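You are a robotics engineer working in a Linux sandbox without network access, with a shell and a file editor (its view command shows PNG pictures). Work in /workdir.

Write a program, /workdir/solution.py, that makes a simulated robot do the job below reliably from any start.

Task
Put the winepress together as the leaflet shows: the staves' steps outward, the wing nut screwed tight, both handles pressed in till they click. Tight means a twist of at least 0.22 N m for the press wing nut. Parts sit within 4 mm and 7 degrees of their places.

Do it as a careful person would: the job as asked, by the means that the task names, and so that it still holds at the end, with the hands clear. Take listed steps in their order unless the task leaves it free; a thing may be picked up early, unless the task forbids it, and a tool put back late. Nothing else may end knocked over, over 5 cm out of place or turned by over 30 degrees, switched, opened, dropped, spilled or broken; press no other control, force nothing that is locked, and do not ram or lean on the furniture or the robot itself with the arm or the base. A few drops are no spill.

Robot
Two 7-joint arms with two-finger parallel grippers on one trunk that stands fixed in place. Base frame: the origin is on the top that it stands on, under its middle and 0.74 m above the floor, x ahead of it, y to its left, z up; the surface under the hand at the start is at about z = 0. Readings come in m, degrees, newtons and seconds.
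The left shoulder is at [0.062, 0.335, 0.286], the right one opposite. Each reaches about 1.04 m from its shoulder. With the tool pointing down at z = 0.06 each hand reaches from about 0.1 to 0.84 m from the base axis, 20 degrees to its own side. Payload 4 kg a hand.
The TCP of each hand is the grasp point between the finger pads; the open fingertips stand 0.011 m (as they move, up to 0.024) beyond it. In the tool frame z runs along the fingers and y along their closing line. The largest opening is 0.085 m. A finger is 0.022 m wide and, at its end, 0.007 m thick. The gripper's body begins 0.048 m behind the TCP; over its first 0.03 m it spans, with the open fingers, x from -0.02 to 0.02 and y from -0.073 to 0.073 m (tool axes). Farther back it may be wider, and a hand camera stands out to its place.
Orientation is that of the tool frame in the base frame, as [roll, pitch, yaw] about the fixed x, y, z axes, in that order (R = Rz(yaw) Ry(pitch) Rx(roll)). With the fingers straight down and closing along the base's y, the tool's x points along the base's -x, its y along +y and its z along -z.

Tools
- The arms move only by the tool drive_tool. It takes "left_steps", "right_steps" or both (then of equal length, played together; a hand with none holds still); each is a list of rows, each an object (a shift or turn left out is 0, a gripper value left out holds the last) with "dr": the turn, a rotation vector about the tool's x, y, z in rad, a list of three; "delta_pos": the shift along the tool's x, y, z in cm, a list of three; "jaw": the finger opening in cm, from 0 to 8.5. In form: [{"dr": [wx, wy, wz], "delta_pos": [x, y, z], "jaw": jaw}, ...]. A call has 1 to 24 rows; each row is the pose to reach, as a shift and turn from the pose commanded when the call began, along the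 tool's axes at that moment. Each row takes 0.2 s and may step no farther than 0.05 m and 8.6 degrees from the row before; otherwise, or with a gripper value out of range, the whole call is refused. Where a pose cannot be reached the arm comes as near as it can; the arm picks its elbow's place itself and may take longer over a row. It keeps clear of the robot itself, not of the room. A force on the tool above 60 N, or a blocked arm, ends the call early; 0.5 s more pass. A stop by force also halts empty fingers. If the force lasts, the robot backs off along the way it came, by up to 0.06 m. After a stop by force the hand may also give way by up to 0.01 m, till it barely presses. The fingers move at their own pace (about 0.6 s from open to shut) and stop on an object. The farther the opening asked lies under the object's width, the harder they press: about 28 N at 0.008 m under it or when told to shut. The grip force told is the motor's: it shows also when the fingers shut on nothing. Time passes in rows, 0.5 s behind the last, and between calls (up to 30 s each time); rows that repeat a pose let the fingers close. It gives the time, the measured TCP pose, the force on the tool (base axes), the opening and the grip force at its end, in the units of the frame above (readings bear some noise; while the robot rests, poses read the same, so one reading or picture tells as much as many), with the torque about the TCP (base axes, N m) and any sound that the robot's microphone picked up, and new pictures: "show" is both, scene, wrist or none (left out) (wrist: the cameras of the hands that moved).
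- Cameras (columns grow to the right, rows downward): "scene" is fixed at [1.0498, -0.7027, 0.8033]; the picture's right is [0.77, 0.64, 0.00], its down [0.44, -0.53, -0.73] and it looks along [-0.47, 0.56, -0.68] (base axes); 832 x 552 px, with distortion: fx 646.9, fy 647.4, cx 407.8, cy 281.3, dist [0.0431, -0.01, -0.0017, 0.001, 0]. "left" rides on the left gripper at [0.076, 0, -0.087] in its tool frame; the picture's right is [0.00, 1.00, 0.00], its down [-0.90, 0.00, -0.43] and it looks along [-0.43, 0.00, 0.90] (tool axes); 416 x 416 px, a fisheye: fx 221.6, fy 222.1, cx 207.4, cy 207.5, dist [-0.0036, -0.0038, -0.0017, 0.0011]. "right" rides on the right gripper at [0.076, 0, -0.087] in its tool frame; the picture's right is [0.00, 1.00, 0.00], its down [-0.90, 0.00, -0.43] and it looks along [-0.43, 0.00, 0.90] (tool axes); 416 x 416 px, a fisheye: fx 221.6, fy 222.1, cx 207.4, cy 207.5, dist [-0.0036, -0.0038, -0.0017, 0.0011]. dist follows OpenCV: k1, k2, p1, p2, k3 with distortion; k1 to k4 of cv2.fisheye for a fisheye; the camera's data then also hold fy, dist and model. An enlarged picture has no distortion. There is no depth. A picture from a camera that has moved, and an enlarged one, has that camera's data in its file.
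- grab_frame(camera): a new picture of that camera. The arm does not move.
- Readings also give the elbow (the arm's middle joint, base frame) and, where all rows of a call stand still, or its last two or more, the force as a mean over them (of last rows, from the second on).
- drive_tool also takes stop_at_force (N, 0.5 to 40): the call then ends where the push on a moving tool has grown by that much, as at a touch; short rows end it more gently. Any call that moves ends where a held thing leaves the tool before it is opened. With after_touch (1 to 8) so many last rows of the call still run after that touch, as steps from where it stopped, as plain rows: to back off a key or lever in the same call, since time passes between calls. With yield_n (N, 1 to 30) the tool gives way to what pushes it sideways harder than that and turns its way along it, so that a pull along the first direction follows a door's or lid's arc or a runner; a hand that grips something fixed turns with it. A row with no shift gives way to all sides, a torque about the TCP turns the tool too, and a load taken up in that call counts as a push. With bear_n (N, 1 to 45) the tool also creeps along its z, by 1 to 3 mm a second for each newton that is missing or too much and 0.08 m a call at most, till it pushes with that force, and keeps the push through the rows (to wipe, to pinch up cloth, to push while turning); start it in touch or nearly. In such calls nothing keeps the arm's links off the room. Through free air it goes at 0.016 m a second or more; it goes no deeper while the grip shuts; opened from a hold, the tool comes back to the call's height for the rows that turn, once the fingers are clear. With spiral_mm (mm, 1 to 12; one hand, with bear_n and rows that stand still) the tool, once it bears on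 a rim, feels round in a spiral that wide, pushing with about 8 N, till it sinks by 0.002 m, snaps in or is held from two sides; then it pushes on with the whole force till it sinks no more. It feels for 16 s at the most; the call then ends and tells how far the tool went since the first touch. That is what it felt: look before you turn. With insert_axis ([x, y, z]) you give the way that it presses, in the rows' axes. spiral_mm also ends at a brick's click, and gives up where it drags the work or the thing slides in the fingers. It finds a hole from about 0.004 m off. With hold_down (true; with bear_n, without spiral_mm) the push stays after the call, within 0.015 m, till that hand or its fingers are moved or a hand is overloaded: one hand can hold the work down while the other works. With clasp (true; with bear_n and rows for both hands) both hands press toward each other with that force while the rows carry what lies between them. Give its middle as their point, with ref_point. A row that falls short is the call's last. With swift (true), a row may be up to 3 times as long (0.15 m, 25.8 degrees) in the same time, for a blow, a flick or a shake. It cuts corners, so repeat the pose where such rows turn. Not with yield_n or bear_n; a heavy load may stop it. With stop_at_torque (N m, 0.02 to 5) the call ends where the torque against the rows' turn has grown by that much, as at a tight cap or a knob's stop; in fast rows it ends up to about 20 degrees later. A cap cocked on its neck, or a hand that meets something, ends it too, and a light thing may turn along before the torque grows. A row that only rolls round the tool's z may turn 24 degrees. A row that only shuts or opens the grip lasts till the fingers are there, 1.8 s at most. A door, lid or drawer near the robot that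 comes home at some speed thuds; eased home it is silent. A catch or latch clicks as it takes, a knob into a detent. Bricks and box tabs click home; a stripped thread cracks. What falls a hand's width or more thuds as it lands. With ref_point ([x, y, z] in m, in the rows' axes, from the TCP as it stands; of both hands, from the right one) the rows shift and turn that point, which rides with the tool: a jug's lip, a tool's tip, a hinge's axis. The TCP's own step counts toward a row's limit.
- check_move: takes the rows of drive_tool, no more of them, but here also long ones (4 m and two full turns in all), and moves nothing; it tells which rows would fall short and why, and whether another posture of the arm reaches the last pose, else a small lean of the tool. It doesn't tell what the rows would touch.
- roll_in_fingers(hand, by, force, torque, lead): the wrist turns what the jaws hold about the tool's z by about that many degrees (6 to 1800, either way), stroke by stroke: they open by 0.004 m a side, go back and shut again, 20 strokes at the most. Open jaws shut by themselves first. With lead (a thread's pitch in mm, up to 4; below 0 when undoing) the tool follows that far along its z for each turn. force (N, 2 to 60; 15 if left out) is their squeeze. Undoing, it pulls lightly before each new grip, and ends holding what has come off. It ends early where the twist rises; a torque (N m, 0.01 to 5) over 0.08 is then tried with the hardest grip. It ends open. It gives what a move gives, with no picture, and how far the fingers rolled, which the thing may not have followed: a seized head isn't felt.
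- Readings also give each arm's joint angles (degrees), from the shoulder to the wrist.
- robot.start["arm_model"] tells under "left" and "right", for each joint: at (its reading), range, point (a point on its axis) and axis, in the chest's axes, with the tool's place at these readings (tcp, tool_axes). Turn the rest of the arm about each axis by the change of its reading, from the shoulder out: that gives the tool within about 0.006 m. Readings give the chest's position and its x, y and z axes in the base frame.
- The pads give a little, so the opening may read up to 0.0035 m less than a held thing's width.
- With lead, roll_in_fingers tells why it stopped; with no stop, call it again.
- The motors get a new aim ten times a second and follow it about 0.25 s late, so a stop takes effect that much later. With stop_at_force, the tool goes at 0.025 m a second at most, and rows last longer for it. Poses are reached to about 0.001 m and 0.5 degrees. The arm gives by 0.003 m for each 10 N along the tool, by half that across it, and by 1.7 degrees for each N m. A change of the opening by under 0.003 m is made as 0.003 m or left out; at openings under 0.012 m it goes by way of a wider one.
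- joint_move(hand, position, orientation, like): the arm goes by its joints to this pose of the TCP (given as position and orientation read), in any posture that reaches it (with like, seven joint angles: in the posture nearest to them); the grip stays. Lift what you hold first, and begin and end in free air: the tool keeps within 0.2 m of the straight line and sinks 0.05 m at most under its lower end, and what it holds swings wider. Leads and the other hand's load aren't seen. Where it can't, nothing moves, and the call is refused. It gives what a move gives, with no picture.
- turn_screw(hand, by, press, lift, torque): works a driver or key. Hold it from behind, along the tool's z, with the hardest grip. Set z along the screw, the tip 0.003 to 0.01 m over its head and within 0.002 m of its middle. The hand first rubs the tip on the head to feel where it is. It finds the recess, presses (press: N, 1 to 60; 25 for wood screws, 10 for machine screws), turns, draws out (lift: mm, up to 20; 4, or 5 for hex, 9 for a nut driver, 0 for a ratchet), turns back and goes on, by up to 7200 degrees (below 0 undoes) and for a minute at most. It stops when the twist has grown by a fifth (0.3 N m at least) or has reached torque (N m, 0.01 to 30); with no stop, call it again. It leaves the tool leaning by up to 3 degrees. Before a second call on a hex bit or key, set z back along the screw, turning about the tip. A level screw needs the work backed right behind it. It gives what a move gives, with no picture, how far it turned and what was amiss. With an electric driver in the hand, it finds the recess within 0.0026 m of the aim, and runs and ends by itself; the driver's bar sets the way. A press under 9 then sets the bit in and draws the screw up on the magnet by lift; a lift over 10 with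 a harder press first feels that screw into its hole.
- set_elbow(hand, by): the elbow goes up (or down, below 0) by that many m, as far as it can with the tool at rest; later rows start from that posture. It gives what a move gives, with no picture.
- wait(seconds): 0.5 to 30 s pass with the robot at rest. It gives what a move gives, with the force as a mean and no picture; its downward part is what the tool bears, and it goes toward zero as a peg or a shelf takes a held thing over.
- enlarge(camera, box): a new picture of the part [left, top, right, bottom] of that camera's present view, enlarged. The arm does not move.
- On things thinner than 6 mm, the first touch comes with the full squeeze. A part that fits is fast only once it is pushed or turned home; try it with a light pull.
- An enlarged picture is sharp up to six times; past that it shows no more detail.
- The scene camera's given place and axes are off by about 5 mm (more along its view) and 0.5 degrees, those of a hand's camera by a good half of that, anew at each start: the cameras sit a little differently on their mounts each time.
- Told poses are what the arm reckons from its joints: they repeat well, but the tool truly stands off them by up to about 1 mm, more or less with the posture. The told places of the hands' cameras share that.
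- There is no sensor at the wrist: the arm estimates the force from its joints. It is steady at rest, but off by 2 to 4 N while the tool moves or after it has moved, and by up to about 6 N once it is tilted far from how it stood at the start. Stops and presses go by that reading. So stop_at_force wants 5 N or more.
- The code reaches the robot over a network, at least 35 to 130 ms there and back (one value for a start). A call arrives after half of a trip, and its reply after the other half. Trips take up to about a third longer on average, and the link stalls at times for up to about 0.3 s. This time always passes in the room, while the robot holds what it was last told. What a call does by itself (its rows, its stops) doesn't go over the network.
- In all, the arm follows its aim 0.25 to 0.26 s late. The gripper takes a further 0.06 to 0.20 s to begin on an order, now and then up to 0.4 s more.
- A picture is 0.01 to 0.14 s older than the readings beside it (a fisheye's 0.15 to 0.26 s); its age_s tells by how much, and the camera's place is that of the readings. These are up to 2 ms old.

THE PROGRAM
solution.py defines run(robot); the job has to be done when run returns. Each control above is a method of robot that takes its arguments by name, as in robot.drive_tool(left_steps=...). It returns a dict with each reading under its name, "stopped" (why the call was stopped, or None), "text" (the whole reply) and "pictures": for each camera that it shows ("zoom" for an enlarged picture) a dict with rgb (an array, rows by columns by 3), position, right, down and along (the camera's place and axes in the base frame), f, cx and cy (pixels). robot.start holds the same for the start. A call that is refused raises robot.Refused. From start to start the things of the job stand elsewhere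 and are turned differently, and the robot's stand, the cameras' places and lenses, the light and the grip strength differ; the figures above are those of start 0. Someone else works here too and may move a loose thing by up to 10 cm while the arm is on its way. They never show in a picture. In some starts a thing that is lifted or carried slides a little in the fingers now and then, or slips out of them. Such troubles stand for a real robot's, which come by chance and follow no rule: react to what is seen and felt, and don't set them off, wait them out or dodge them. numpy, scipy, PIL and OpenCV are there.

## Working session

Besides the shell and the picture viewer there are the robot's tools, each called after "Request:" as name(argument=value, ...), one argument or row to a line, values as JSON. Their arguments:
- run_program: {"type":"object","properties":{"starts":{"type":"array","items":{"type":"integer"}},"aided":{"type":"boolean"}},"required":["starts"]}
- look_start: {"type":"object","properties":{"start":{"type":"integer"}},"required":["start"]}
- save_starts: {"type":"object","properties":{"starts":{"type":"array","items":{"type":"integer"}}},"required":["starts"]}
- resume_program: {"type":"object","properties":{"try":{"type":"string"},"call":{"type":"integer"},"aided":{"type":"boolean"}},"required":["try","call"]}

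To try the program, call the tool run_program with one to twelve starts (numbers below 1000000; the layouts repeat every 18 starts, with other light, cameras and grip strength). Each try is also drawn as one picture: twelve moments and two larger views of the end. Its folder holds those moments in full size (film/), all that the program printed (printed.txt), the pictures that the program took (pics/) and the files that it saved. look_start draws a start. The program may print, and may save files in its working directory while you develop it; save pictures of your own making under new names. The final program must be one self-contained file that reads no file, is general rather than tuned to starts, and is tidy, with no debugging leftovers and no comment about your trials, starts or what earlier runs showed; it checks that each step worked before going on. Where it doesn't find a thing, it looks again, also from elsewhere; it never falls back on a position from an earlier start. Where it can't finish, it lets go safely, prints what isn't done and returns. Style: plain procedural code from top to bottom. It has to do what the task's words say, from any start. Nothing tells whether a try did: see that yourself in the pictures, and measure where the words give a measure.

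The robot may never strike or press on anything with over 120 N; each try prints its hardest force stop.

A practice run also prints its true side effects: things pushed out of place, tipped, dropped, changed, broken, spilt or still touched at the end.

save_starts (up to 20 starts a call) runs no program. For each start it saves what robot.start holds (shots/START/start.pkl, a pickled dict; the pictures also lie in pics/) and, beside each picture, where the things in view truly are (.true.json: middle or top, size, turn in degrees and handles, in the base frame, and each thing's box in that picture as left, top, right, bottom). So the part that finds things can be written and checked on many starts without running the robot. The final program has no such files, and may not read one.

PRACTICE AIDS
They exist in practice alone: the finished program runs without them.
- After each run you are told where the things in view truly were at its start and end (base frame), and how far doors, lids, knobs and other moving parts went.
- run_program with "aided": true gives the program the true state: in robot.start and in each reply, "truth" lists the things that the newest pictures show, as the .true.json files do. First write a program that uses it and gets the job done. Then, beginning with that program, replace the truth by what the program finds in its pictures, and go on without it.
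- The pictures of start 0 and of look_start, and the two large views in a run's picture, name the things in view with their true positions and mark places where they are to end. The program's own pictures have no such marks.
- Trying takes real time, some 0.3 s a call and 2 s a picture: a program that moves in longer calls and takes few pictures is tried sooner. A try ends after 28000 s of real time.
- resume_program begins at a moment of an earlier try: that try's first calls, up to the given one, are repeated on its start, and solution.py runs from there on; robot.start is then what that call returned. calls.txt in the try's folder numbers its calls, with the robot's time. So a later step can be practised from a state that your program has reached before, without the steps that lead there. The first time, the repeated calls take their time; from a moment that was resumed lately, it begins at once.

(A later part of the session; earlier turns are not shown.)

View /workdir/pics/m.png

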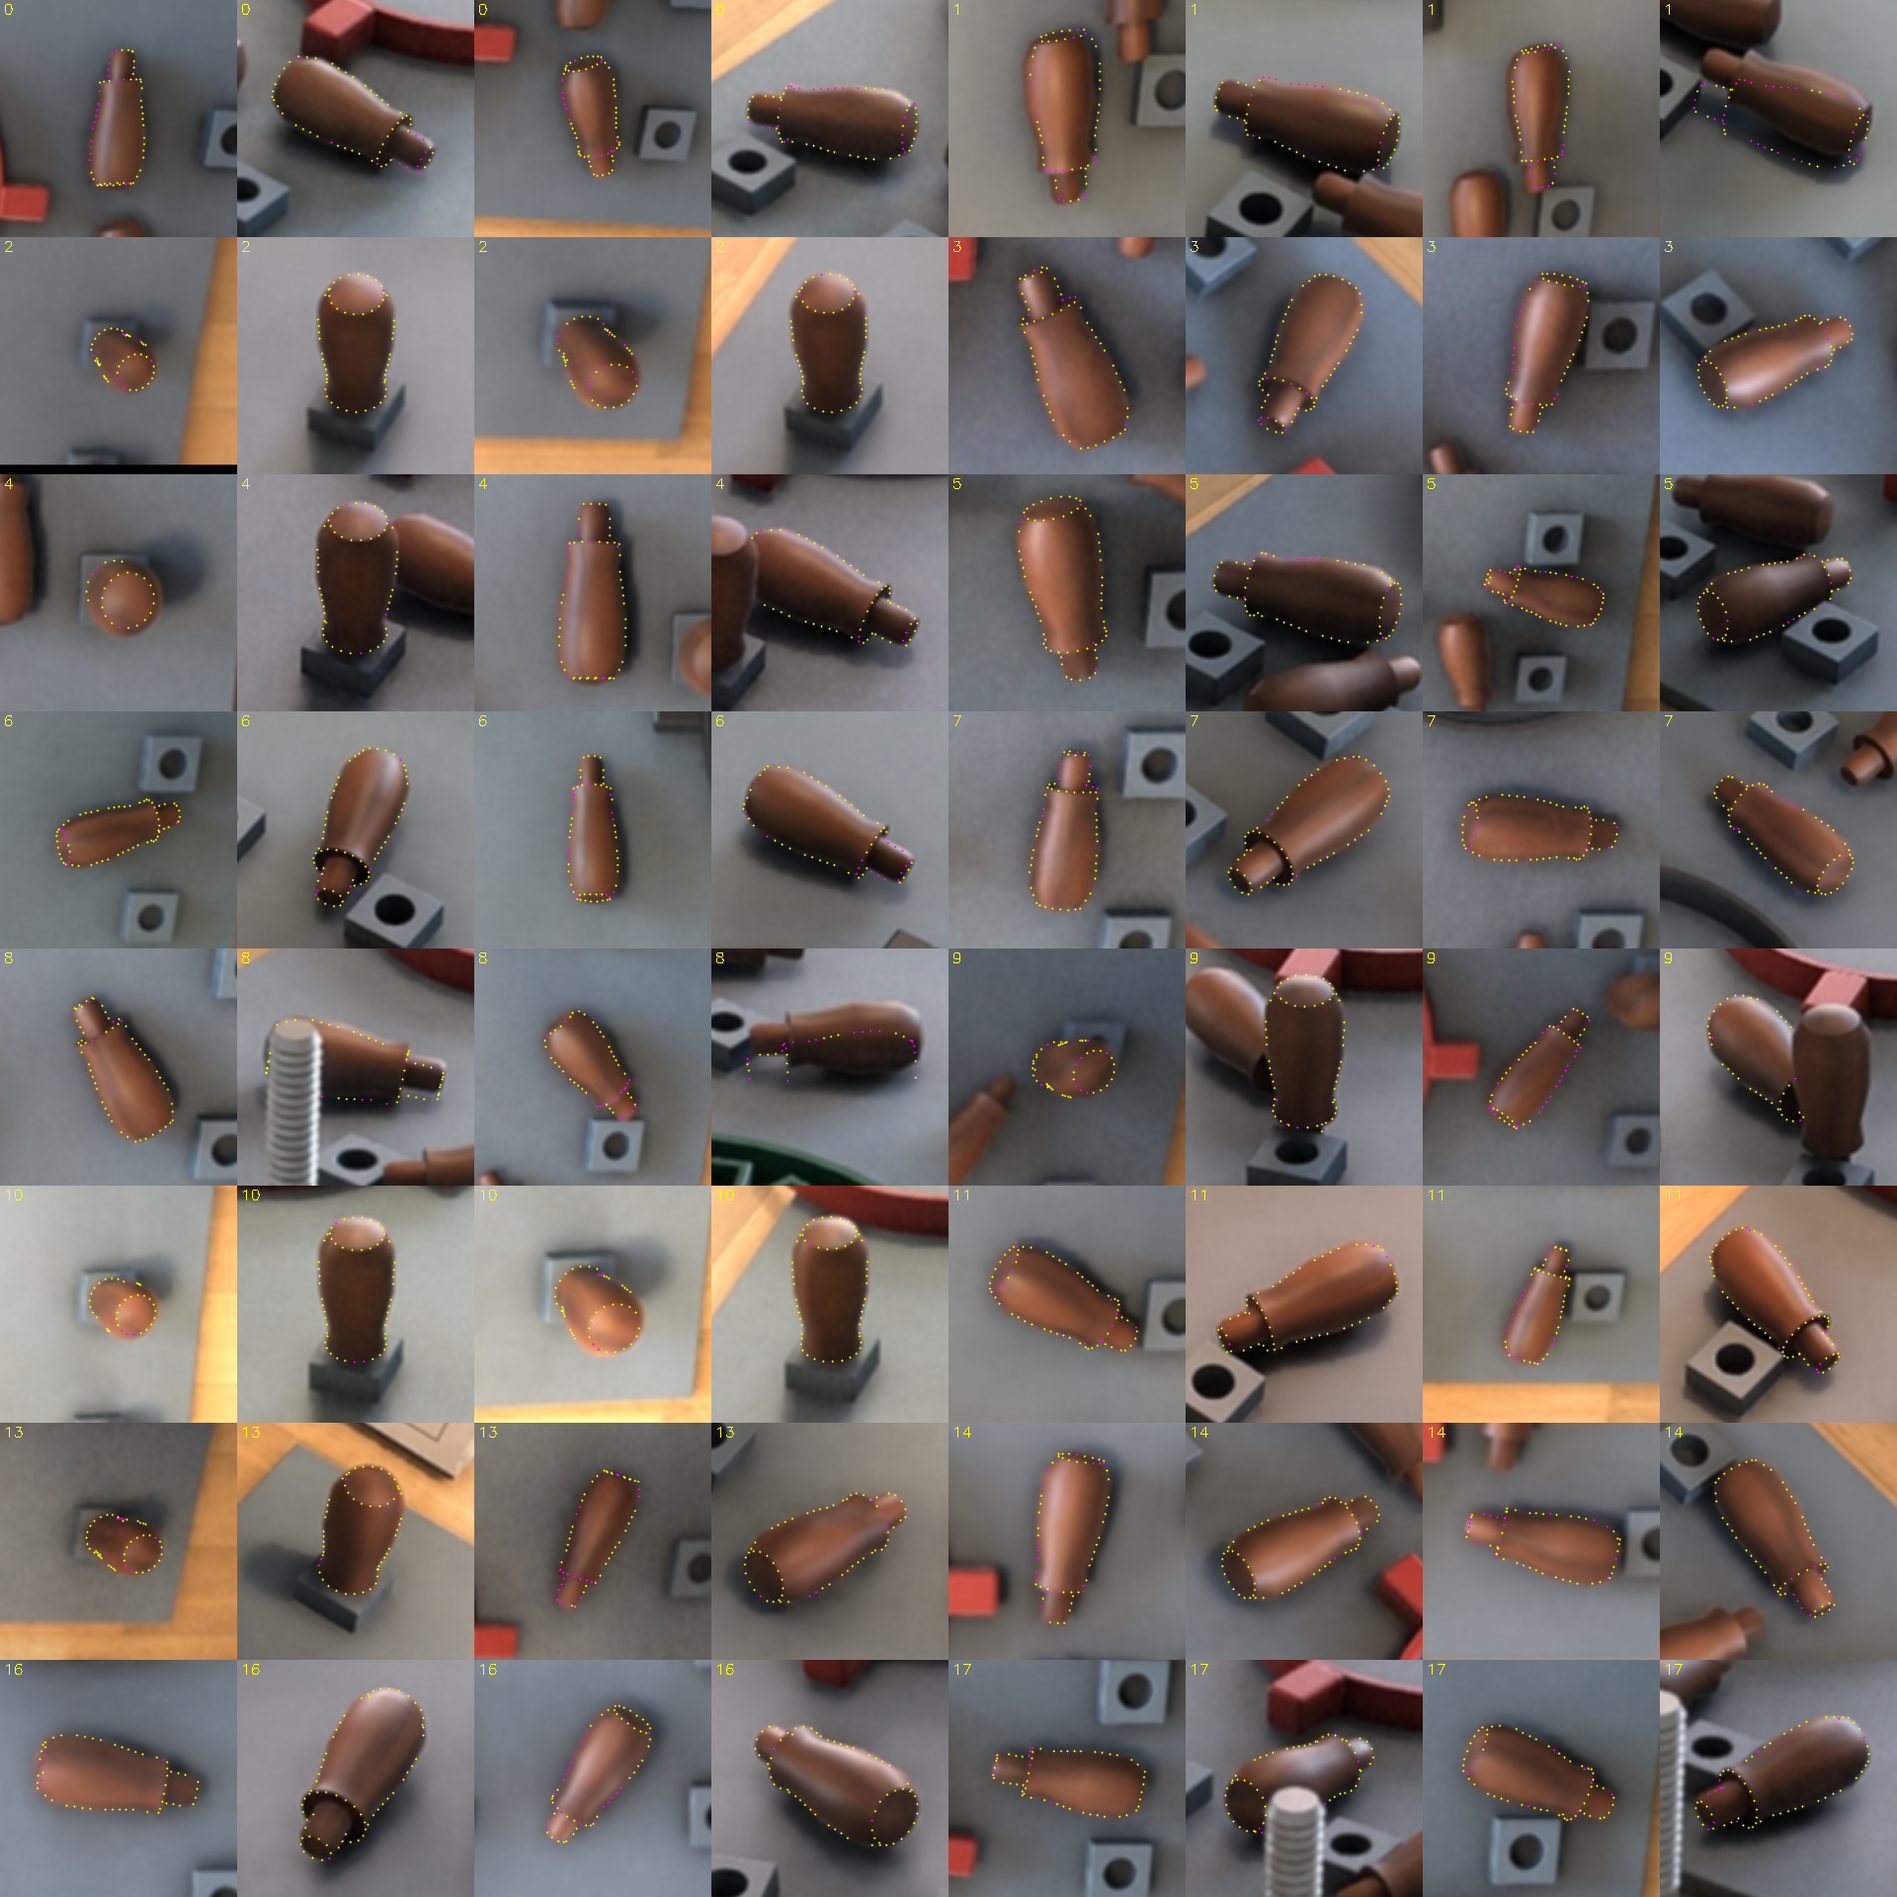

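```bash
cd /workdir; ls dev; wc -l dev/*.py; cat dev/a_geom.py dev/b_shapes.py
```

```text
a_geom.py
an.py
b_shapes.py
ba.py
base.py
big.pkl
build.py
c_parts.py
cal0.pkl
cal1.pkl
cals.pkl
d_fit.py
e_arm.py
f_find.py
lib.py
m1.py
m2.py
m3.py
meas.py
mont.py
rect.py
s1.pkl
s2.pkl
s3.pkl
s4.pkl
s5.pkl
s6.pkl
s7.pkl
world0.pkl
world1.pkl
world10.pkl
world11.pkl
world13.pkl
world14.pkl
world16.pkl
world17.pkl
world2.pkl
world3.pkl
world4.pkl
world5.pkl
world6.pkl
world7.pkl
world8.pkl
world9.pkl
x1.py
x10.py
x11.py
x12.py
x2.py
x3.py
x4.py
x5.py
x6.py
x7.py
x8.py
x9.py
x_dev.py
   89 dev/a_geom.py
   11 dev/an.py
  134 dev/b_shapes.py
   38 dev/ba.py
   40 dev/base.py
    5 dev/build.py
  140 dev/c_parts.py
  207 dev/d_fit.py
  211 dev/e_arm.py
  215 dev/f_find.py
   28 dev/lib.py
   22 dev/m1.py
   20 dev/m2.py
   37 dev/m3.py
  112 dev/meas.py
   13 dev/mont.py
   19 dev/rect.py
   16 dev/x1.py
   42 dev/x10.py
   15 dev/x11.py
   34 dev/x12.py
   24 dev/x2.py
   22 dev/x3.py
   26 dev/x4.py
   22 dev/x5.py
   21 dev/x6.py
   17 dev/x7.py
   24 dev/x8.py
   22 dev/x9.py
   54 dev/x_dev.py
 1680 total
"""Assembles the winepress kit: staves, hoops, plate, blocks, collar, wing nut and handles.

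Lengths are in metres, angles in radians unless a name says degrees, poses are 4 x 4 matrices.
Parts are found by matching edge models of them to the camera pictures.
"""
import time

import cv2
import numpy as np
from scipy.spatial.transform import Rotation

X, Y, Z = np.eye(3)
MM = 0.001
DEG = np.pi / 180


# ---------------------------------------------------------------- poses

def frame(position=(0, 0, 0), rotation=None):
    pose = np.eye(4)
    pose[:3, 3] = position
    if rotation is not None:
        pose[:3, :3] = rotation
    return pose


def turn(vector):
    return Rotation.from_rotvec(np.asarray(vector, float)).as_matrix()


def turn_vector(rotation):
    return Rotation.from_matrix(rotation[:3, :3]).as_rotvec()


def upright(position, yaw=0.0):
    return frame(position, turn(Z * yaw))


def inverse(pose):
    return frame(-pose[:3, :3].T @ pose[:3, 3], pose[:3, :3].T)


def carry(pose, points):
    return np.asarray(points, float) @ pose[:3, :3].T + pose[:3, 3]


def shifted(pose, shift):
    return frame(pose[:3, 3] + shift, pose[:3, :3])


def unit(vector):
    vector = np.asarray(vector, float)
    return vector / np.maximum(np.linalg.norm(vector, axis=-1, keepdims=True), 1e-12)


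def wrap(angle, period=2 * np.pi):
    return (angle + period / 2) % period - period / 2


def heading(vector):
    return float(np.arctan2(vector[1], vector[0]))


def level(angle):
    return np.array([np.cos(angle), np.sin(angle), 0.0])


def yaw_of(pose):
    return heading(pose[:3, 0])


def angle_between(a, b):
    return float(np.arccos(np.clip(unit(a) @ unit(b), -1, 1)))


def tilt_of(pose):
    return angle_between(pose[:3, 2], Z)


def swing(a, b):
    """The shortest turn that takes direction a to direction b."""
    axis = np.cross(a, b)
    if np.linalg.norm(axis) < 1e-9:
        axis = np.cross(a, X if abs(unit(a)[0]) < 0.9 else Y)
    return turn(unit(axis) * angle_between(a, b))


def distance(a, b):
    return float(np.linalg.norm(np.asarray(a) - np.asarray(b)))


# ---------------------------------------------------------------- edge models
# A model holds edge samples (point and tangent), turned profiles whose outline depends on the
# view, and convex solids that hide what is behind them. Its sizes are given in millimetres.

def line(a, b, step=3.0):
    a, b = np.array(a, float), np.array(b, float)
    count = max(1, int(round(distance(a, b) / step)) - 1)
    points = a + np.outer(np.arange(1, count + 1) / (count + 1), b - a)
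    return np.hstack([points * MM, np.tile(unit(b - a), (count, 1))])


def path(points, step=3.0):
    return np.vstack([line(a, b, step) for a, b in zip(points[:-1], points[1:])])


def rectangle(x0, x1, y0, y1, z, step=3.0):
    return path([(x0, y0, z), (x1, y0, z), (x1, y1, z), (x0, y1, z), (x0, y0, z)], step)


def circle(radius, z, count, x=0.0):
    a = (np.arange(count) + 0.5) * 2 * np.pi / count
    points = np.column_stack([x + radius * np.cos(a), radius * np.sin(a), np.full(count, z)])
    return np.hstack([points * MM, np.column_stack([-np.sin(a), np.cos(a), 0 * a])])


def spun(edges, angle):
    return np.hstack([edges[:, :3] @ turn(Z * angle).T, edges[:, 3:] @ turn(Z * angle).T])


def box(x0, x1, y0, y1, z0, z1, pose=np.eye(4)):
    middle = np.array([x0 + x1, y0 + y1, z0 + z1]) * MM / 2
    half = np.abs([x1 - x0, y1 - y0, z1 - z0]) * MM / 2
    return dict(middle=carry(pose, middle), normals=np.vstack([pose[:3, :3].T, -pose[:3, :3].T]),
                reach=np.tile(half, 2), radius=np.linalg.norm(half))


def drum(radius, z0, z1, pose=np.eye(4), sides=16):
    normals = np.array([level(2 * np.pi * k / sides) for k in range(sides)] + [Z, -Z])
    side = radius * MM * np.cos(np.pi / sides)
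    half = abs(z1 - z0) * MM / 2
    return dict(middle=carry(pose, Z * (z0 + z1) * MM / 2), normals=normals @ pose[:3, :3].T,
                reach=np.array([side] * sides + [half, half]), radius=np.hypot(radius * MM, half))


def ring_wall(inner, outer, z0, z1, pieces=20):
    half = inner * np.tan(np.pi / pieces)
    far = np.sqrt(outer ** 2 - half ** 2)
    return [box(inner, far, -half, half, z0, z1, upright((0, 0, 0), 2 * np.pi * k / pieces))
            for k in range(pieces)]


def make_model(edges, solids, profiles=()):
    """profiles: pairs of (radius, height) points of a surface turned about the part's z."""
    rows = []
    for (r0, z0), (r1, z1) in profiles:
        samples = line((r0, 0, z0), (r1, 0, z1), 2.5)
        rows.append(samples[:, [0, 2, 3, 5]])
    edges = np.vstack(edges)
    turned = np.vstack(rows) if rows else np.zeros((0, 4))
    points = np.vstack([edges[:, :3]] + [circle(r / MM, z / MM, 8)[:, :3] for r, z in turned[:, :2]])
    middle = (points.min(0) + points.max(0)) / 2
    return dict(edges=edges, turned=turned, solids=list(solids), points=points, middle=middle,
                radius=np.linalg.norm(points - middle, axis=1).max())


def outline(model, eye):
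    """Edge samples of a model as seen from eye, both in the part's own frame."""
    r, z, dr, dz = model['turned'].T
    if len(r) == 0:
        return model['edges']
    cosine = (r + (eye[2] - z) * dr / dz) / max(np.hypot(eye[0], eye[1]), 1e-9)
    keep = np.abs(cosine) < 0.9
    r, z, dr, dz, cosine = r[keep], z[keep], dr[keep], dz[keep], cosine[keep]
    rows = [model['edges']]
    for side in (1, -1):
        a = heading(eye) + side * np.arccos(cosine)
        rows.append(np.column_stack([r * np.cos(a), r * np.sin(a), z, dr * np.cos(a), dr * np.sin(a), dz]))
    return np.vstack(rows)


def placed(solids, pose):
    return [dict(s, middle=carry(pose, s['middle']), normals=s['normals'] @ pose[:3, :3].T) for s in solids]


def joined(model, part, pose):
    """A model with a part fixed to it at a pose."""
    rotation = pose[:3, :3]
    edges = np.hstack([carry(pose, part['edges'][:, :3]), part['edges'][:, 3:] @ rotation.T])
    both = dict(model, edges=np.vstack([model['edges'], edges]), solids=model['solids'] + placed(part['solids'], pose),
                points=np.vstack([model['points'], carry(pose, part['points'])]))
    if np.hypot(*pose[:2, 3]) < 2 * MM:
        both['turned'] = np.vstack([model['turned'], part['turned'] + (0, pose[2, 3], 0, 0)])
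    both['radius'] = np.linalg.norm(both['points'] - model['middle'], axis=1).max()
    return both


def hidden(points, eye, solids, slack=0.4 * MM):
    """Which points have a solid, shrunk by slack, between them and the eye."""
    covered = np.zeros(len(points), bool)
    if not solids or not len(points):
        return covered
    rays = points - eye
    length = np.linalg.norm(rays, axis=1)
    rays = rays / length[:, None]
    middles = np.array([s['middle'] for s in solids]) - eye
    radii = np.array([s['radius'] for s in solids]) - min(slack, 0)
    along = rays @ middles.T
    near = ((middles ** 2).sum(1) - along ** 2 < radii ** 2) & (along < length[:, None] + radii)
    for k in np.flatnonzero(near.any(0)):
        solid, index = solids[k], np.flatnonzero(near[:, k] & ~covered)
        slope = rays[index] @ solid['normals'].T
        slope[np.abs(slope) < 1e-9] = 1e-9
        cut = (solid['reach'] - slack + solid['normals'] @ middles[k]) / slope
        enter = np.where(slope < 0, cut, 0).max(1)
        leave = np.where(slope > 0, cut, length[index, None]).min(1)
        covered[index[enter < np.minimum(leave, length[index])]] = True
    return covered


def gap(points, solids, most=0.03):
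    """How near the points come to the solids, up to most; below 0 they are inside one."""
    if not solids:
        return most
    middles = np.array([s['middle'] for s in solids])
    outside = np.maximum(0, np.maximum(points.min(0) - middles, middles - points.max(0)))
    bounds = np.linalg.norm(outside, axis=1) - [s['radius'] for s in solids]
    for k in np.argsort(bounds):
        if bounds[k] > most:
            break
        solid = solids[k]
        most = min(most, ((points - solid['middle']) @ solid['normals'].T - solid['reach']).max(1).min())
    return most
```

```bash
cd /workdir; cat dev/c_parts.py dev/d_fit.py
```

```text
# ---------------------------------------------------------------- the kit and the hand
# A part's origin is the middle of its underside; a handle's is the tip of its peg.

SOCKET_RADIUS, SOCKET_FLOOR, SOCKET_TOP, SPINDLE_TOP = 55.45 * MM, 36 * MM, 54.3 * MM, 176.4 * MM
STAVE_TOP, MAT_TOP = 136 * MM, 8 * MM
HANDLE_PROFILE = [(4.3, 0), (4.9, 1.5), (4.9, 11.2), (8.9, 11.8), (8.2, 17), (10.5, 31), (11, 44), (7.8, 51.5)]


def stand_model():
    socket = np.vstack([rectangle(46.8, 64.1, -12.1, 12.1, 54.3, 4),
                        path([(50, -15.4, 54.3), (67.6, -15.4, 54.3), (67.6, 15.4, 54.3), (50, 15.4, 54.3)], 4)])
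    edges = [circle(89.8, 48.4, 80), circle(86, 48.4, 80), circle(5.1, 176.4, 12)]
    solids = [drum(6.55, 54, 175), drum(49, 36, 54.3, sides=10), drum(88, 25, 36), drum(76, 0, 25)]
    for k in range(10):
        place = upright((0, 0, 0), k * 36 * DEG)
        edges.append(spun(socket, k * 36 * DEG))
        solids += [box(64.3, 67.6, -15.4, 15.4, 36, 54.3, place), box(46.8, 67.6, 12.3, 15.4, 36, 54.3, place),
                   box(46.8, 67.6, -15.4, -12.3, 36, 54.3, place)]
    return make_model(edges, solids + ring_wall(86, 90.5, 30, 48.4), [((6.55, 57), (6.55, 171))])


def spout_model():
    return make_model([circle(5.3, 14, 14)], [drum(5.3, -4, 14)], [((5.3, -1), (5.3, 15))])


def stave_model():
    side = [(-8.5, 0), (8.5, 0), (8.5, 39.8), (5.2, 39.8), (5.2, 78), (2.25, 78), (2.25, 92.5),
            (-1.8, 100), (-8.5, 100), (-8.5, 0)]
    edges = [path([(x, y, z) for x, z in side], 2.5) for y in (-12, 12)]
    edges += [line((x, -12, z), (x, 12, z), 2.5) for x, z in side[:-1]]
    return make_model(edges, [box(-8.5, x, -12, 12, 0, z) for x, z in side[2:8:2] + [side[7]]])


def holder_model():
    walls = [box(9.6 * s, 14 * s, -17.5, 17.5, 0, 10) for s in (1, -1)]
    walls += [box(-14, 14, 13 * s, 17.5 * s, 0, 10) for s in (1, -1)]
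    return make_model([rectangle(-14, 14, -17.5, 17.5, 10, 7)], walls)


def hoop_model(inner, outer, tip, half, high):
    lug = np.vstack([path([(outer + 1, -half, z), (tip, -half, z), (tip, half, z), (outer + 1, half, z)], 2)
                     for z in (0, high)])
    edges = [circle(r, z, 80) for r in (inner, outer) for z in (0, 14)] + [lug, spun(lug, np.pi)]
    lugs = [box(s * (inner + 1), s * tip, -half, half, 0, high) for s in (1, -1)]
    return make_model(edges, ring_wall(inner, outer, 0, 14, 30) + lugs)


def plate_model():
    edges = [circle(44, 12.6, 70), circle(44, 0, 70), circle(15, 45, 30), circle(6.9, 45, 20)]
    return make_model(edges, [drum(44, 0, 12.6), drum(15, 0, 45)], [((15, 14), (15, 45))])


def block_model(half, high, hole):
    edges = [rectangle(-half, half, -half, half, z, 2.5) for z in (0, high)] + [circle(hole, high, 20)]
    edges += [line((i * half, j * half, 0), (i * half, j * half, high), 2.5) for i in (1, -1) for j in (1, -1)]
    return make_model(edges, [box(-half, half, -half, half, 0, high)])


def collar_model():
    return make_model([circle(19, 9, 50), circle(19, 0, 50), circle(8, 9, 24)], [drum(19, 0, 9)])


def nut_model():
    arm = np.vstack([path([(14, -9.65, z), (57.6, -9.65, z), (57.6, 9.65, z), (14, 9.65, z)], 2.5)
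                     for z in (0, 15.8)] + [circle(5.1, 15.8, 16, 46)])
    edges = [arm, spun(arm, np.pi), circle(16, 18, 40), circle(6.6, 18, 20), circle(16, 0, 40)]
    return make_model(edges, [box(-57.6, 57.6, -9.65, 9.65, 0, 15.8), drum(16, 0, 18)], [((16, 0), (16, 18))])


def handle_model():
    edges = [circle(4.3, 0, 10), circle(8.9, 11.5, 20), circle(7.8, 51.5, 18)]
    solids = [drum(4.6, 0, 12), drum(8.2, 11.5, 51), drum(10.2, 30, 45)]
    pieces = list(zip(HANDLE_PROFILE[:-1], HANDLE_PROFILE[1:]))
    return make_model(edges, solids, pieces[1:2] + pieces[3:])


def mat_model(long, wide, fixture, places):
    mat = make_model([rectangle(-long, long, -wide, wide, 8, 8)], [box(-long, long, -wide, wide, -20, 8)])
    for x, y in places:
        mat = joined(mat, fixture, frame((x * MM, y * MM, MAT_TOP)))
    return mat


def leaflet_model():
    sheet = path([(0, -208, 10), (0, 208, 10), (-152, 208, 261), (-152, -208, 261), (0, -208, 10)], 10)
    foot = [line((-15, y, 3), (-185, y, 3), 10) for y in (-208, 208)]
    slope = frame((0, 0, 10 * MM), turn(Y * -np.arctan2(152, 251)))
    return make_model([sheet] + foot, [box(-8, 0, -208, 208, 0, 294, slope), box(-190, 0, -208, 208, -20, 3)])


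def tub_model():
    edges = [line((-115, s * 84, 70), (115, s * 84, 70), 8) for s in (1, -1)]
    edges += [line((s * 133, -66, 70), (s * 133, 66, 70), 8) for s in (1, -1)]
    return make_model(edges, [box(-133, 133, -84, 84, 0, 70), box(-110, 110, -70, 70, 0, 100)])


MODEL = dict(stand=stand_model(), spout=spout_model(), stave=stave_model(), plate=plate_model(),
             wide=hoop_model(63.9, 66.35, 86.7, 6.7, 13.4), narrow=hoop_model(60.8, 63.6, 83.3, 6.9, 14),
             block=block_model(21.75, 25, 7.45), collar=collar_model(), nut=nut_model(), handle=handle_model(),
             rack=mat_model(163, 139, holder_model(), [(x, 56 * k) for x in (55, 125) for k in range(-2, 3)]),
             mat=mat_model(163, 148.5, block_model(11, 9.5, 5.75), [(-56, -105), (-121, -105)]),
             leaflet=leaflet_model(), tub=tub_model())


def fingertip(opening):
    """How far the fingertips stand beyond the TCP."""
    return 12 * MM + 0.93 * (np.sqrt((57.15 * MM) ** 2 - (opening / 2 - 4.9 * MM) ** 2) - 43.05 * MM)


def hand_boxes(opening):
    """The gripper as boxes in the tool frame, from the pads to the camera."""
    u, t = opening / 2 / MM, fingertip(opening) / MM
    boxes = [box(-x, x, s * y0, s * y1, z0, z1) for x, y0, y1, z0, z1 in
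             ((11, u, u + 6.5, t - 37.5, t), (8, u + 6.5, u + 13, t - 42, t - 6)) for s in (1, -1)]
    pins = np.array([(0, 12.7, -72), (0, u + 7.5, t - 43), (0, u + 26, t - 49), (0, 62 + 0.12 * u, -63 - 0.57 * u)])
    for side in (pins, pins * (1, -1, 1)):
        for a, b, x in zip(side[:-1], side[1:], (18, 15, 14)):
            boxes.append(box(-x, x, -7, 7, -4, distance(a, b) + 4, frame(a * MM, swing(Z, b - a))))
    return boxes + [box(-19, 19, -43, 43, -100, -47), box(-36, 36, -36, 36, -200, -100),
                    box(-42, 42, -42, 42, -340, -200), box(-56, -36, -17, 17, -118, -80),
                    box(35, 84, -45, 45, -162, -140), box(62, 99, -15, 15, -116, -80)]


def skin(boxes, step):
    """Points on the surfaces of boxes."""
    points = []
    for solid in boxes:
        axes = [np.linspace(-half, half, 2 + int(2 * half / step)) for half in solid['reach'][:3]]
        grid = np.stack(np.meshgrid(*axes, indexing='ij'), -1)
        outer = np.ones(grid.shape[:3], bool)
        outer[1:-1, 1:-1, 1:-1] = False
        points.append(solid['middle'] + grid[outer] @ solid['normals'][:3])
    return np.vstack(points)


def hand_points(opening):
    boxes = hand_boxes(opening)
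    return np.vstack([skin(boxes[:4], 7 * MM), skin(boxes[4:11], 10 * MM), skin(boxes[11:], 25 * MM)])


# ---------------------------------------------------------------- pictures and edge fitting

MOUNT = {}


def make_view(picture, camera, solids=()):
    """A picture with its camera's data; solids are the robot's parts that may be in the way."""
    u, _, vt = np.linalg.svd(np.column_stack([picture['right'], picture['down'], picture['along']]))
    image = cv2.GaussianBlur(np.asarray(picture['rgb'], np.float32), (0, 0), 0.7)
    return dict(camera=camera, told=frame(picture['position'], u @ vt), nudge=np.zeros(6), image=image,
                f=np.array([picture['f'], picture.get('fy', picture['f'])]),
                c=np.array([picture['cx'], picture['cy']]), lens=picture.get('model'),
                dist=picture.get('dist'), solids=list(solids))


def small_move(twist):
    return frame(twist[:3], turn(twist[3:]))


def camera_pose(view):
    return view['told'] @ small_move(MOUNT[view['camera']]['offset'] + view['nudge'])


def pixels(view, points):
    """Pixel places of points given in the camera's frame."""
    x, y, z = points[..., 0], points[..., 1], np.maximum(points[..., 2], 1e-4)
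    k = view['dist']
    if view['lens'] == 'fisheye':
        r = np.maximum(np.hypot(x, y), 1e-9)
        a = np.arctan2(r, points[..., 2])
        s = a * a
        gain = a * (1 + s * (k[0] + s * (k[1] + s * (k[2] + s * k[3])))) / r
        x, y = x * gain, y * gain
    else:
        x, y = x / z, y / z
        if view['lens']:
            s = np.minimum(x * x + y * y, 1.2)
            gain = 1 + s * (k[0] + s * (k[1] + s * k[4]))
            x, y = (x * gain + 2 * k[2] * x * y + k[3] * (s + 2 * x * x),
                    y * gain + k[2] * (s + 2 * y * y) + 2 * k[3] * x * y)
    return np.stack([x, y], -1) * view['f'] + view['c']


def project(view, points):
    return pixels(view, carry(inverse(camera_pose(view)), points))


def in_picture(view, uv, margin=3):
    height, width = view['image'].shape[:2]
    inside = ((uv >= margin) & (uv <= np.array([width, height]) - 1 - margin)).all(-1)
    if view['lens'] == 'fisheye':
        inside &= np.linalg.norm(uv - view['c'], axis=-1) < 1.02 * view['f'][0]
    return inside


def sample(image, uv):
    return cv2.remap(image, uv.astype(np.float32), None, cv2.INTER_LINEAR, borderMode=cv2.BORDER_REPLICATE)


def seen_edges(view, body, others):
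    """The body's edge samples that this view can show, in the body's own frame."""
    eye = camera_pose(view)[:3, 3]
    own_eye = carry(inverse(body['pose']), eye)
    edges = outline(body['model'], own_eye)
    sight = unit(edges[:, :3] - own_eye)
    points = carry(body['pose'], edges[:, :3])
    keep = in_picture(view, project(view, points)) & (np.abs((sight * edges[:, 3:]).sum(1)) < 0.95)
    edges, points = edges[keep], points[keep]
    keep = ~hidden(edges[:, :3], own_eye, body['model']['solids'])
    keep &= ~hidden(points, eye, view['solids'], 0.0)
    for other in others:
        if other is not body:
            back = inverse(other['pose'])
            keep &= ~hidden(carry(back, points), carry(back, eye), other['model']['solids'])
    return edges[keep]


def match_edges(view, pose, edges, reach):
    """Looks across each edge sample, up to reach, for the picture's edge.

    Gives each sample's place, the direction it was searched in (camera axes), how far off the
    edge was found, and how clear it is (0 to 1).
    """
    relative = inverse(camera_pose(view)) @ pose
    points = carry(relative, edges[:, :3])
    uv = pixels(view, points)
    slopes = np.stack([pixels(view, points + 1e-5 * axis) - uv for axis in (X, Y, Z)], -1) / 1e-5
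    tangent = unit(np.einsum('nij,nj->ni', slopes, edges[:, 3:] @ relative[:3, :3].T))
    normal = tangent[:, ::-1] * (1, -1)
    across = np.einsum('ni,nij->nj', normal, slopes)
    scale = np.linalg.norm(across, axis=1)
    span = np.maximum(reach * scale, 2.0)
    steps = int(np.clip(np.ceil(np.median(span)), 4, 24))
    pitch = span / steps
    offsets = np.arange(-steps - 3, steps + 4)[None] * pitch[:, None]
    places = uv[:, None] + offsets[..., None] * normal[:, None]
    spread = np.clip(0.5 * MM * scale, 0.7, 2.0)[:, None, None] * tangent[:, None]
    strips = [sample(view['image'], places + k * spread) for k in (-2, -1, 0, 1, 2)]
    profile = np.mean(strips, 0)
    light = profile[:, 2:-2].mean(-1) + 40
    wide = (profile[:, 4:] - profile[:, :-4] + profile[:, 3:-1] - profile[:, 1:-3]) / 6
    strength = np.linalg.norm(wide, axis=-1) / np.minimum(pitch, 1)[:, None] / light
    lengthwise = np.linalg.norm(strips[3] - strips[1], axis=-1)[:, 2:-2] / light
    lengthwise /= 2 * np.linalg.norm(spread, axis=-1)
    before, here, after = strength[:, :-2], strength[:, 1:-1], strength[:, 2:]
    clear = np.maximum(here - 0.7 * lengthwise[:, 1:-1] - 0.004, 0) * ((here >= before) & (here > after))
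    clear = clear / (clear + 0.02)
    merit = clear * (here / here.max(1, keepdims=True).clip(1e-9)) ** 0.3
    merit *= np.exp(-0.8 * (np.arange(-steps, steps + 1) / steps) ** 2)
    row, best = np.arange(len(uv)), merit.argmax(1)
    a, b, c = before[row, best], here[row, best], after[row, best]
    fraction = np.clip(0.5 * (a - c) / np.minimum(a - 2 * b + c, -1e-9), -0.5, 0.5)
    miss = (best - steps + fraction) * pitch / scale
    return points, across / scale[:, None], miss, clear[row, best], scale


def make_body(model, pose, freedom=None):
    """A model at a pose; freedom is its spread (shift and turn, base axes), None if it is fixed."""
    return dict(model=model, pose=np.array(pose, float), freedom=freedom)


def fit(views, bodies, reaches, others=(), cameras=(), nudged=False):
    """Moves the free bodies, and the mounts of the named cameras, till edges and pictures agree.

    With nudged, each view may also move by as much as an arm misjudges its own pose. Each body
    gets its support: the share of its visible edges that the pictures show.
    """
    free = [b for b in bodies if b['freedom'] is not None]
    starts = [b['pose'].copy() for b in free]
    size = 6 * (len(free) + len(cameras) + len(views) * nudged)
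    column = {id(b): 6 * k for k, b in enumerate(free)}
    column.update({c: 6 * (len(free) + k) for k, c in enumerate(cameras)})
    if nudged:
        column.update({id(v): 6 * (len(free) + len(cameras) + k) for k, v in enumerate(views)})
    everything = list(bodies) + [o for o in others if not any(o is b for b in bodies)]
    normal = np.eye(size)
    for reach in reaches:
        pairs = [(v, b, seen_edges(v, b, everything)) for v in views for b in bodies]
        pairs = [pair for pair in pairs if len(pair[2]) >= 4]
        for _ in range(2):
            prior, offset = np.zeros((size, size)), np.zeros(size)
            for body, start in zip(free, starts):
                at = slice(column[id(body)], column[id(body)] + 6)
                spread = np.asarray(body['freedom'], float)
                prior[at, at] = np.diag(spread ** -2.0) if spread.ndim == 1 else np.linalg.inv(spread)
                offset[at] = np.r_[body['pose'][:3, 3] - start[:3, 3], turn_vector(body['pose'] @ inverse(start))]
            for camera in cameras:
                at = slice(column[camera], column[camera] + 6)
                prior[at, at] = np.diag(MOUNT[camera]['spread'] ** -2.0)
                offset[at] = MOUNT[camera]['offset']
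            for view in views if nudged else ():
                at = slice(column[id(view)], column[id(view)] + 6)
                prior[at, at] = np.diag(np.repeat([0.3 * MM, 0.05 * DEG], 3) ** -2.0)
                offset[at] = view['nudge']
            rows, misses, weights, widths = [np.zeros((0, size))], [[]], [[]], [[]]
            for view, body, edges in pairs:
                points, across, miss, clear, scale = match_edges(view, body['pose'], edges, reach)
                block = np.zeros((len(miss), size))
                if id(body) in column:
                    eye = camera_pose(view)
                    way = across @ eye[:3, :3].T
                    lever = carry(eye, points) - body['pose'][:3, 3]
                    block[:, column[id(body)]:][:, :6] = np.hstack([way, np.cross(lever, way)])
                for key in (view['camera'], id(view)):
                    if key in column:
                        block[:, column[key]:][:, :6] = -np.hstack([across, np.cross(points, across)])
                noise = np.hypot(np.hypot(0.2 * MM, 0.4 / scale), 0.1 * reach)
                rows.append(block)
                misses.append(miss)
                weights.append(clear / noise ** 2 * min(1, 60 / len(miss)))
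                widths.append(np.hypot(noise, 0.25 * reach))
            rows, misses, weights, widths = map(np.concatenate, (rows, misses, weights, widths))
            step = np.zeros(size)
            for loose in (3, 2, 1, 1) if size else ():
                trust = weights / (1 + ((misses - rows @ step) / (widths * loose)) ** 2) ** 1.5
                normal = prior + rows.T @ (rows * trust[:, None])
                step = np.linalg.solve(normal, rows.T @ (trust * misses) - prior @ offset)
            for body in free:
                move = step[column[id(body)]:][:6]
                body['pose'] = frame(body['pose'][:3, 3] + move[:3], turn(move[3:]) @ body['pose'][:3, :3])
            for camera in cameras:
                MOUNT[camera]['offset'] = MOUNT[camera]['offset'] + step[column[camera]:][:6]
            for view in views if nudged else ():
                view['nudge'] = view['nudge'] + step[column[id(view)]:][:6]
    spread = np.sqrt(np.abs(np.diag(np.linalg.inv(normal)))) if size else None
    for body in bodies:
        body['support'], body['shown'] = support(views, body, everything)
        if id(body) in column:
            body['doubt'] = spread[column[id(body)]:][:6]


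def support(views, body, others=()):
    """The share of a body's visible edges that lie on edges of the pictures, and their number."""
    votes = []
    for view in views:
        edges = seen_edges(view, body, others)
        if len(edges) >= 4:
            _, _, miss, clear, scale = match_edges(view, body['pose'], edges, 1.2 * MM)
            votes.extend(np.minimum(2 * clear, 1) * (np.abs(miss) < np.maximum(0.8 * MM, 1 / scale)))
    return (float(np.mean(votes)) if votes else 0.0), len(votes)


def reset_mounts():
    for camera, shift, angle in (('left', 3, 0.35), ('right', 3, 0.35), ('scene', 8, 0.6)):
        MOUNT[camera] = dict(offset=np.zeros(6), spread=np.repeat([shift * MM, angle * DEG], 3))
```

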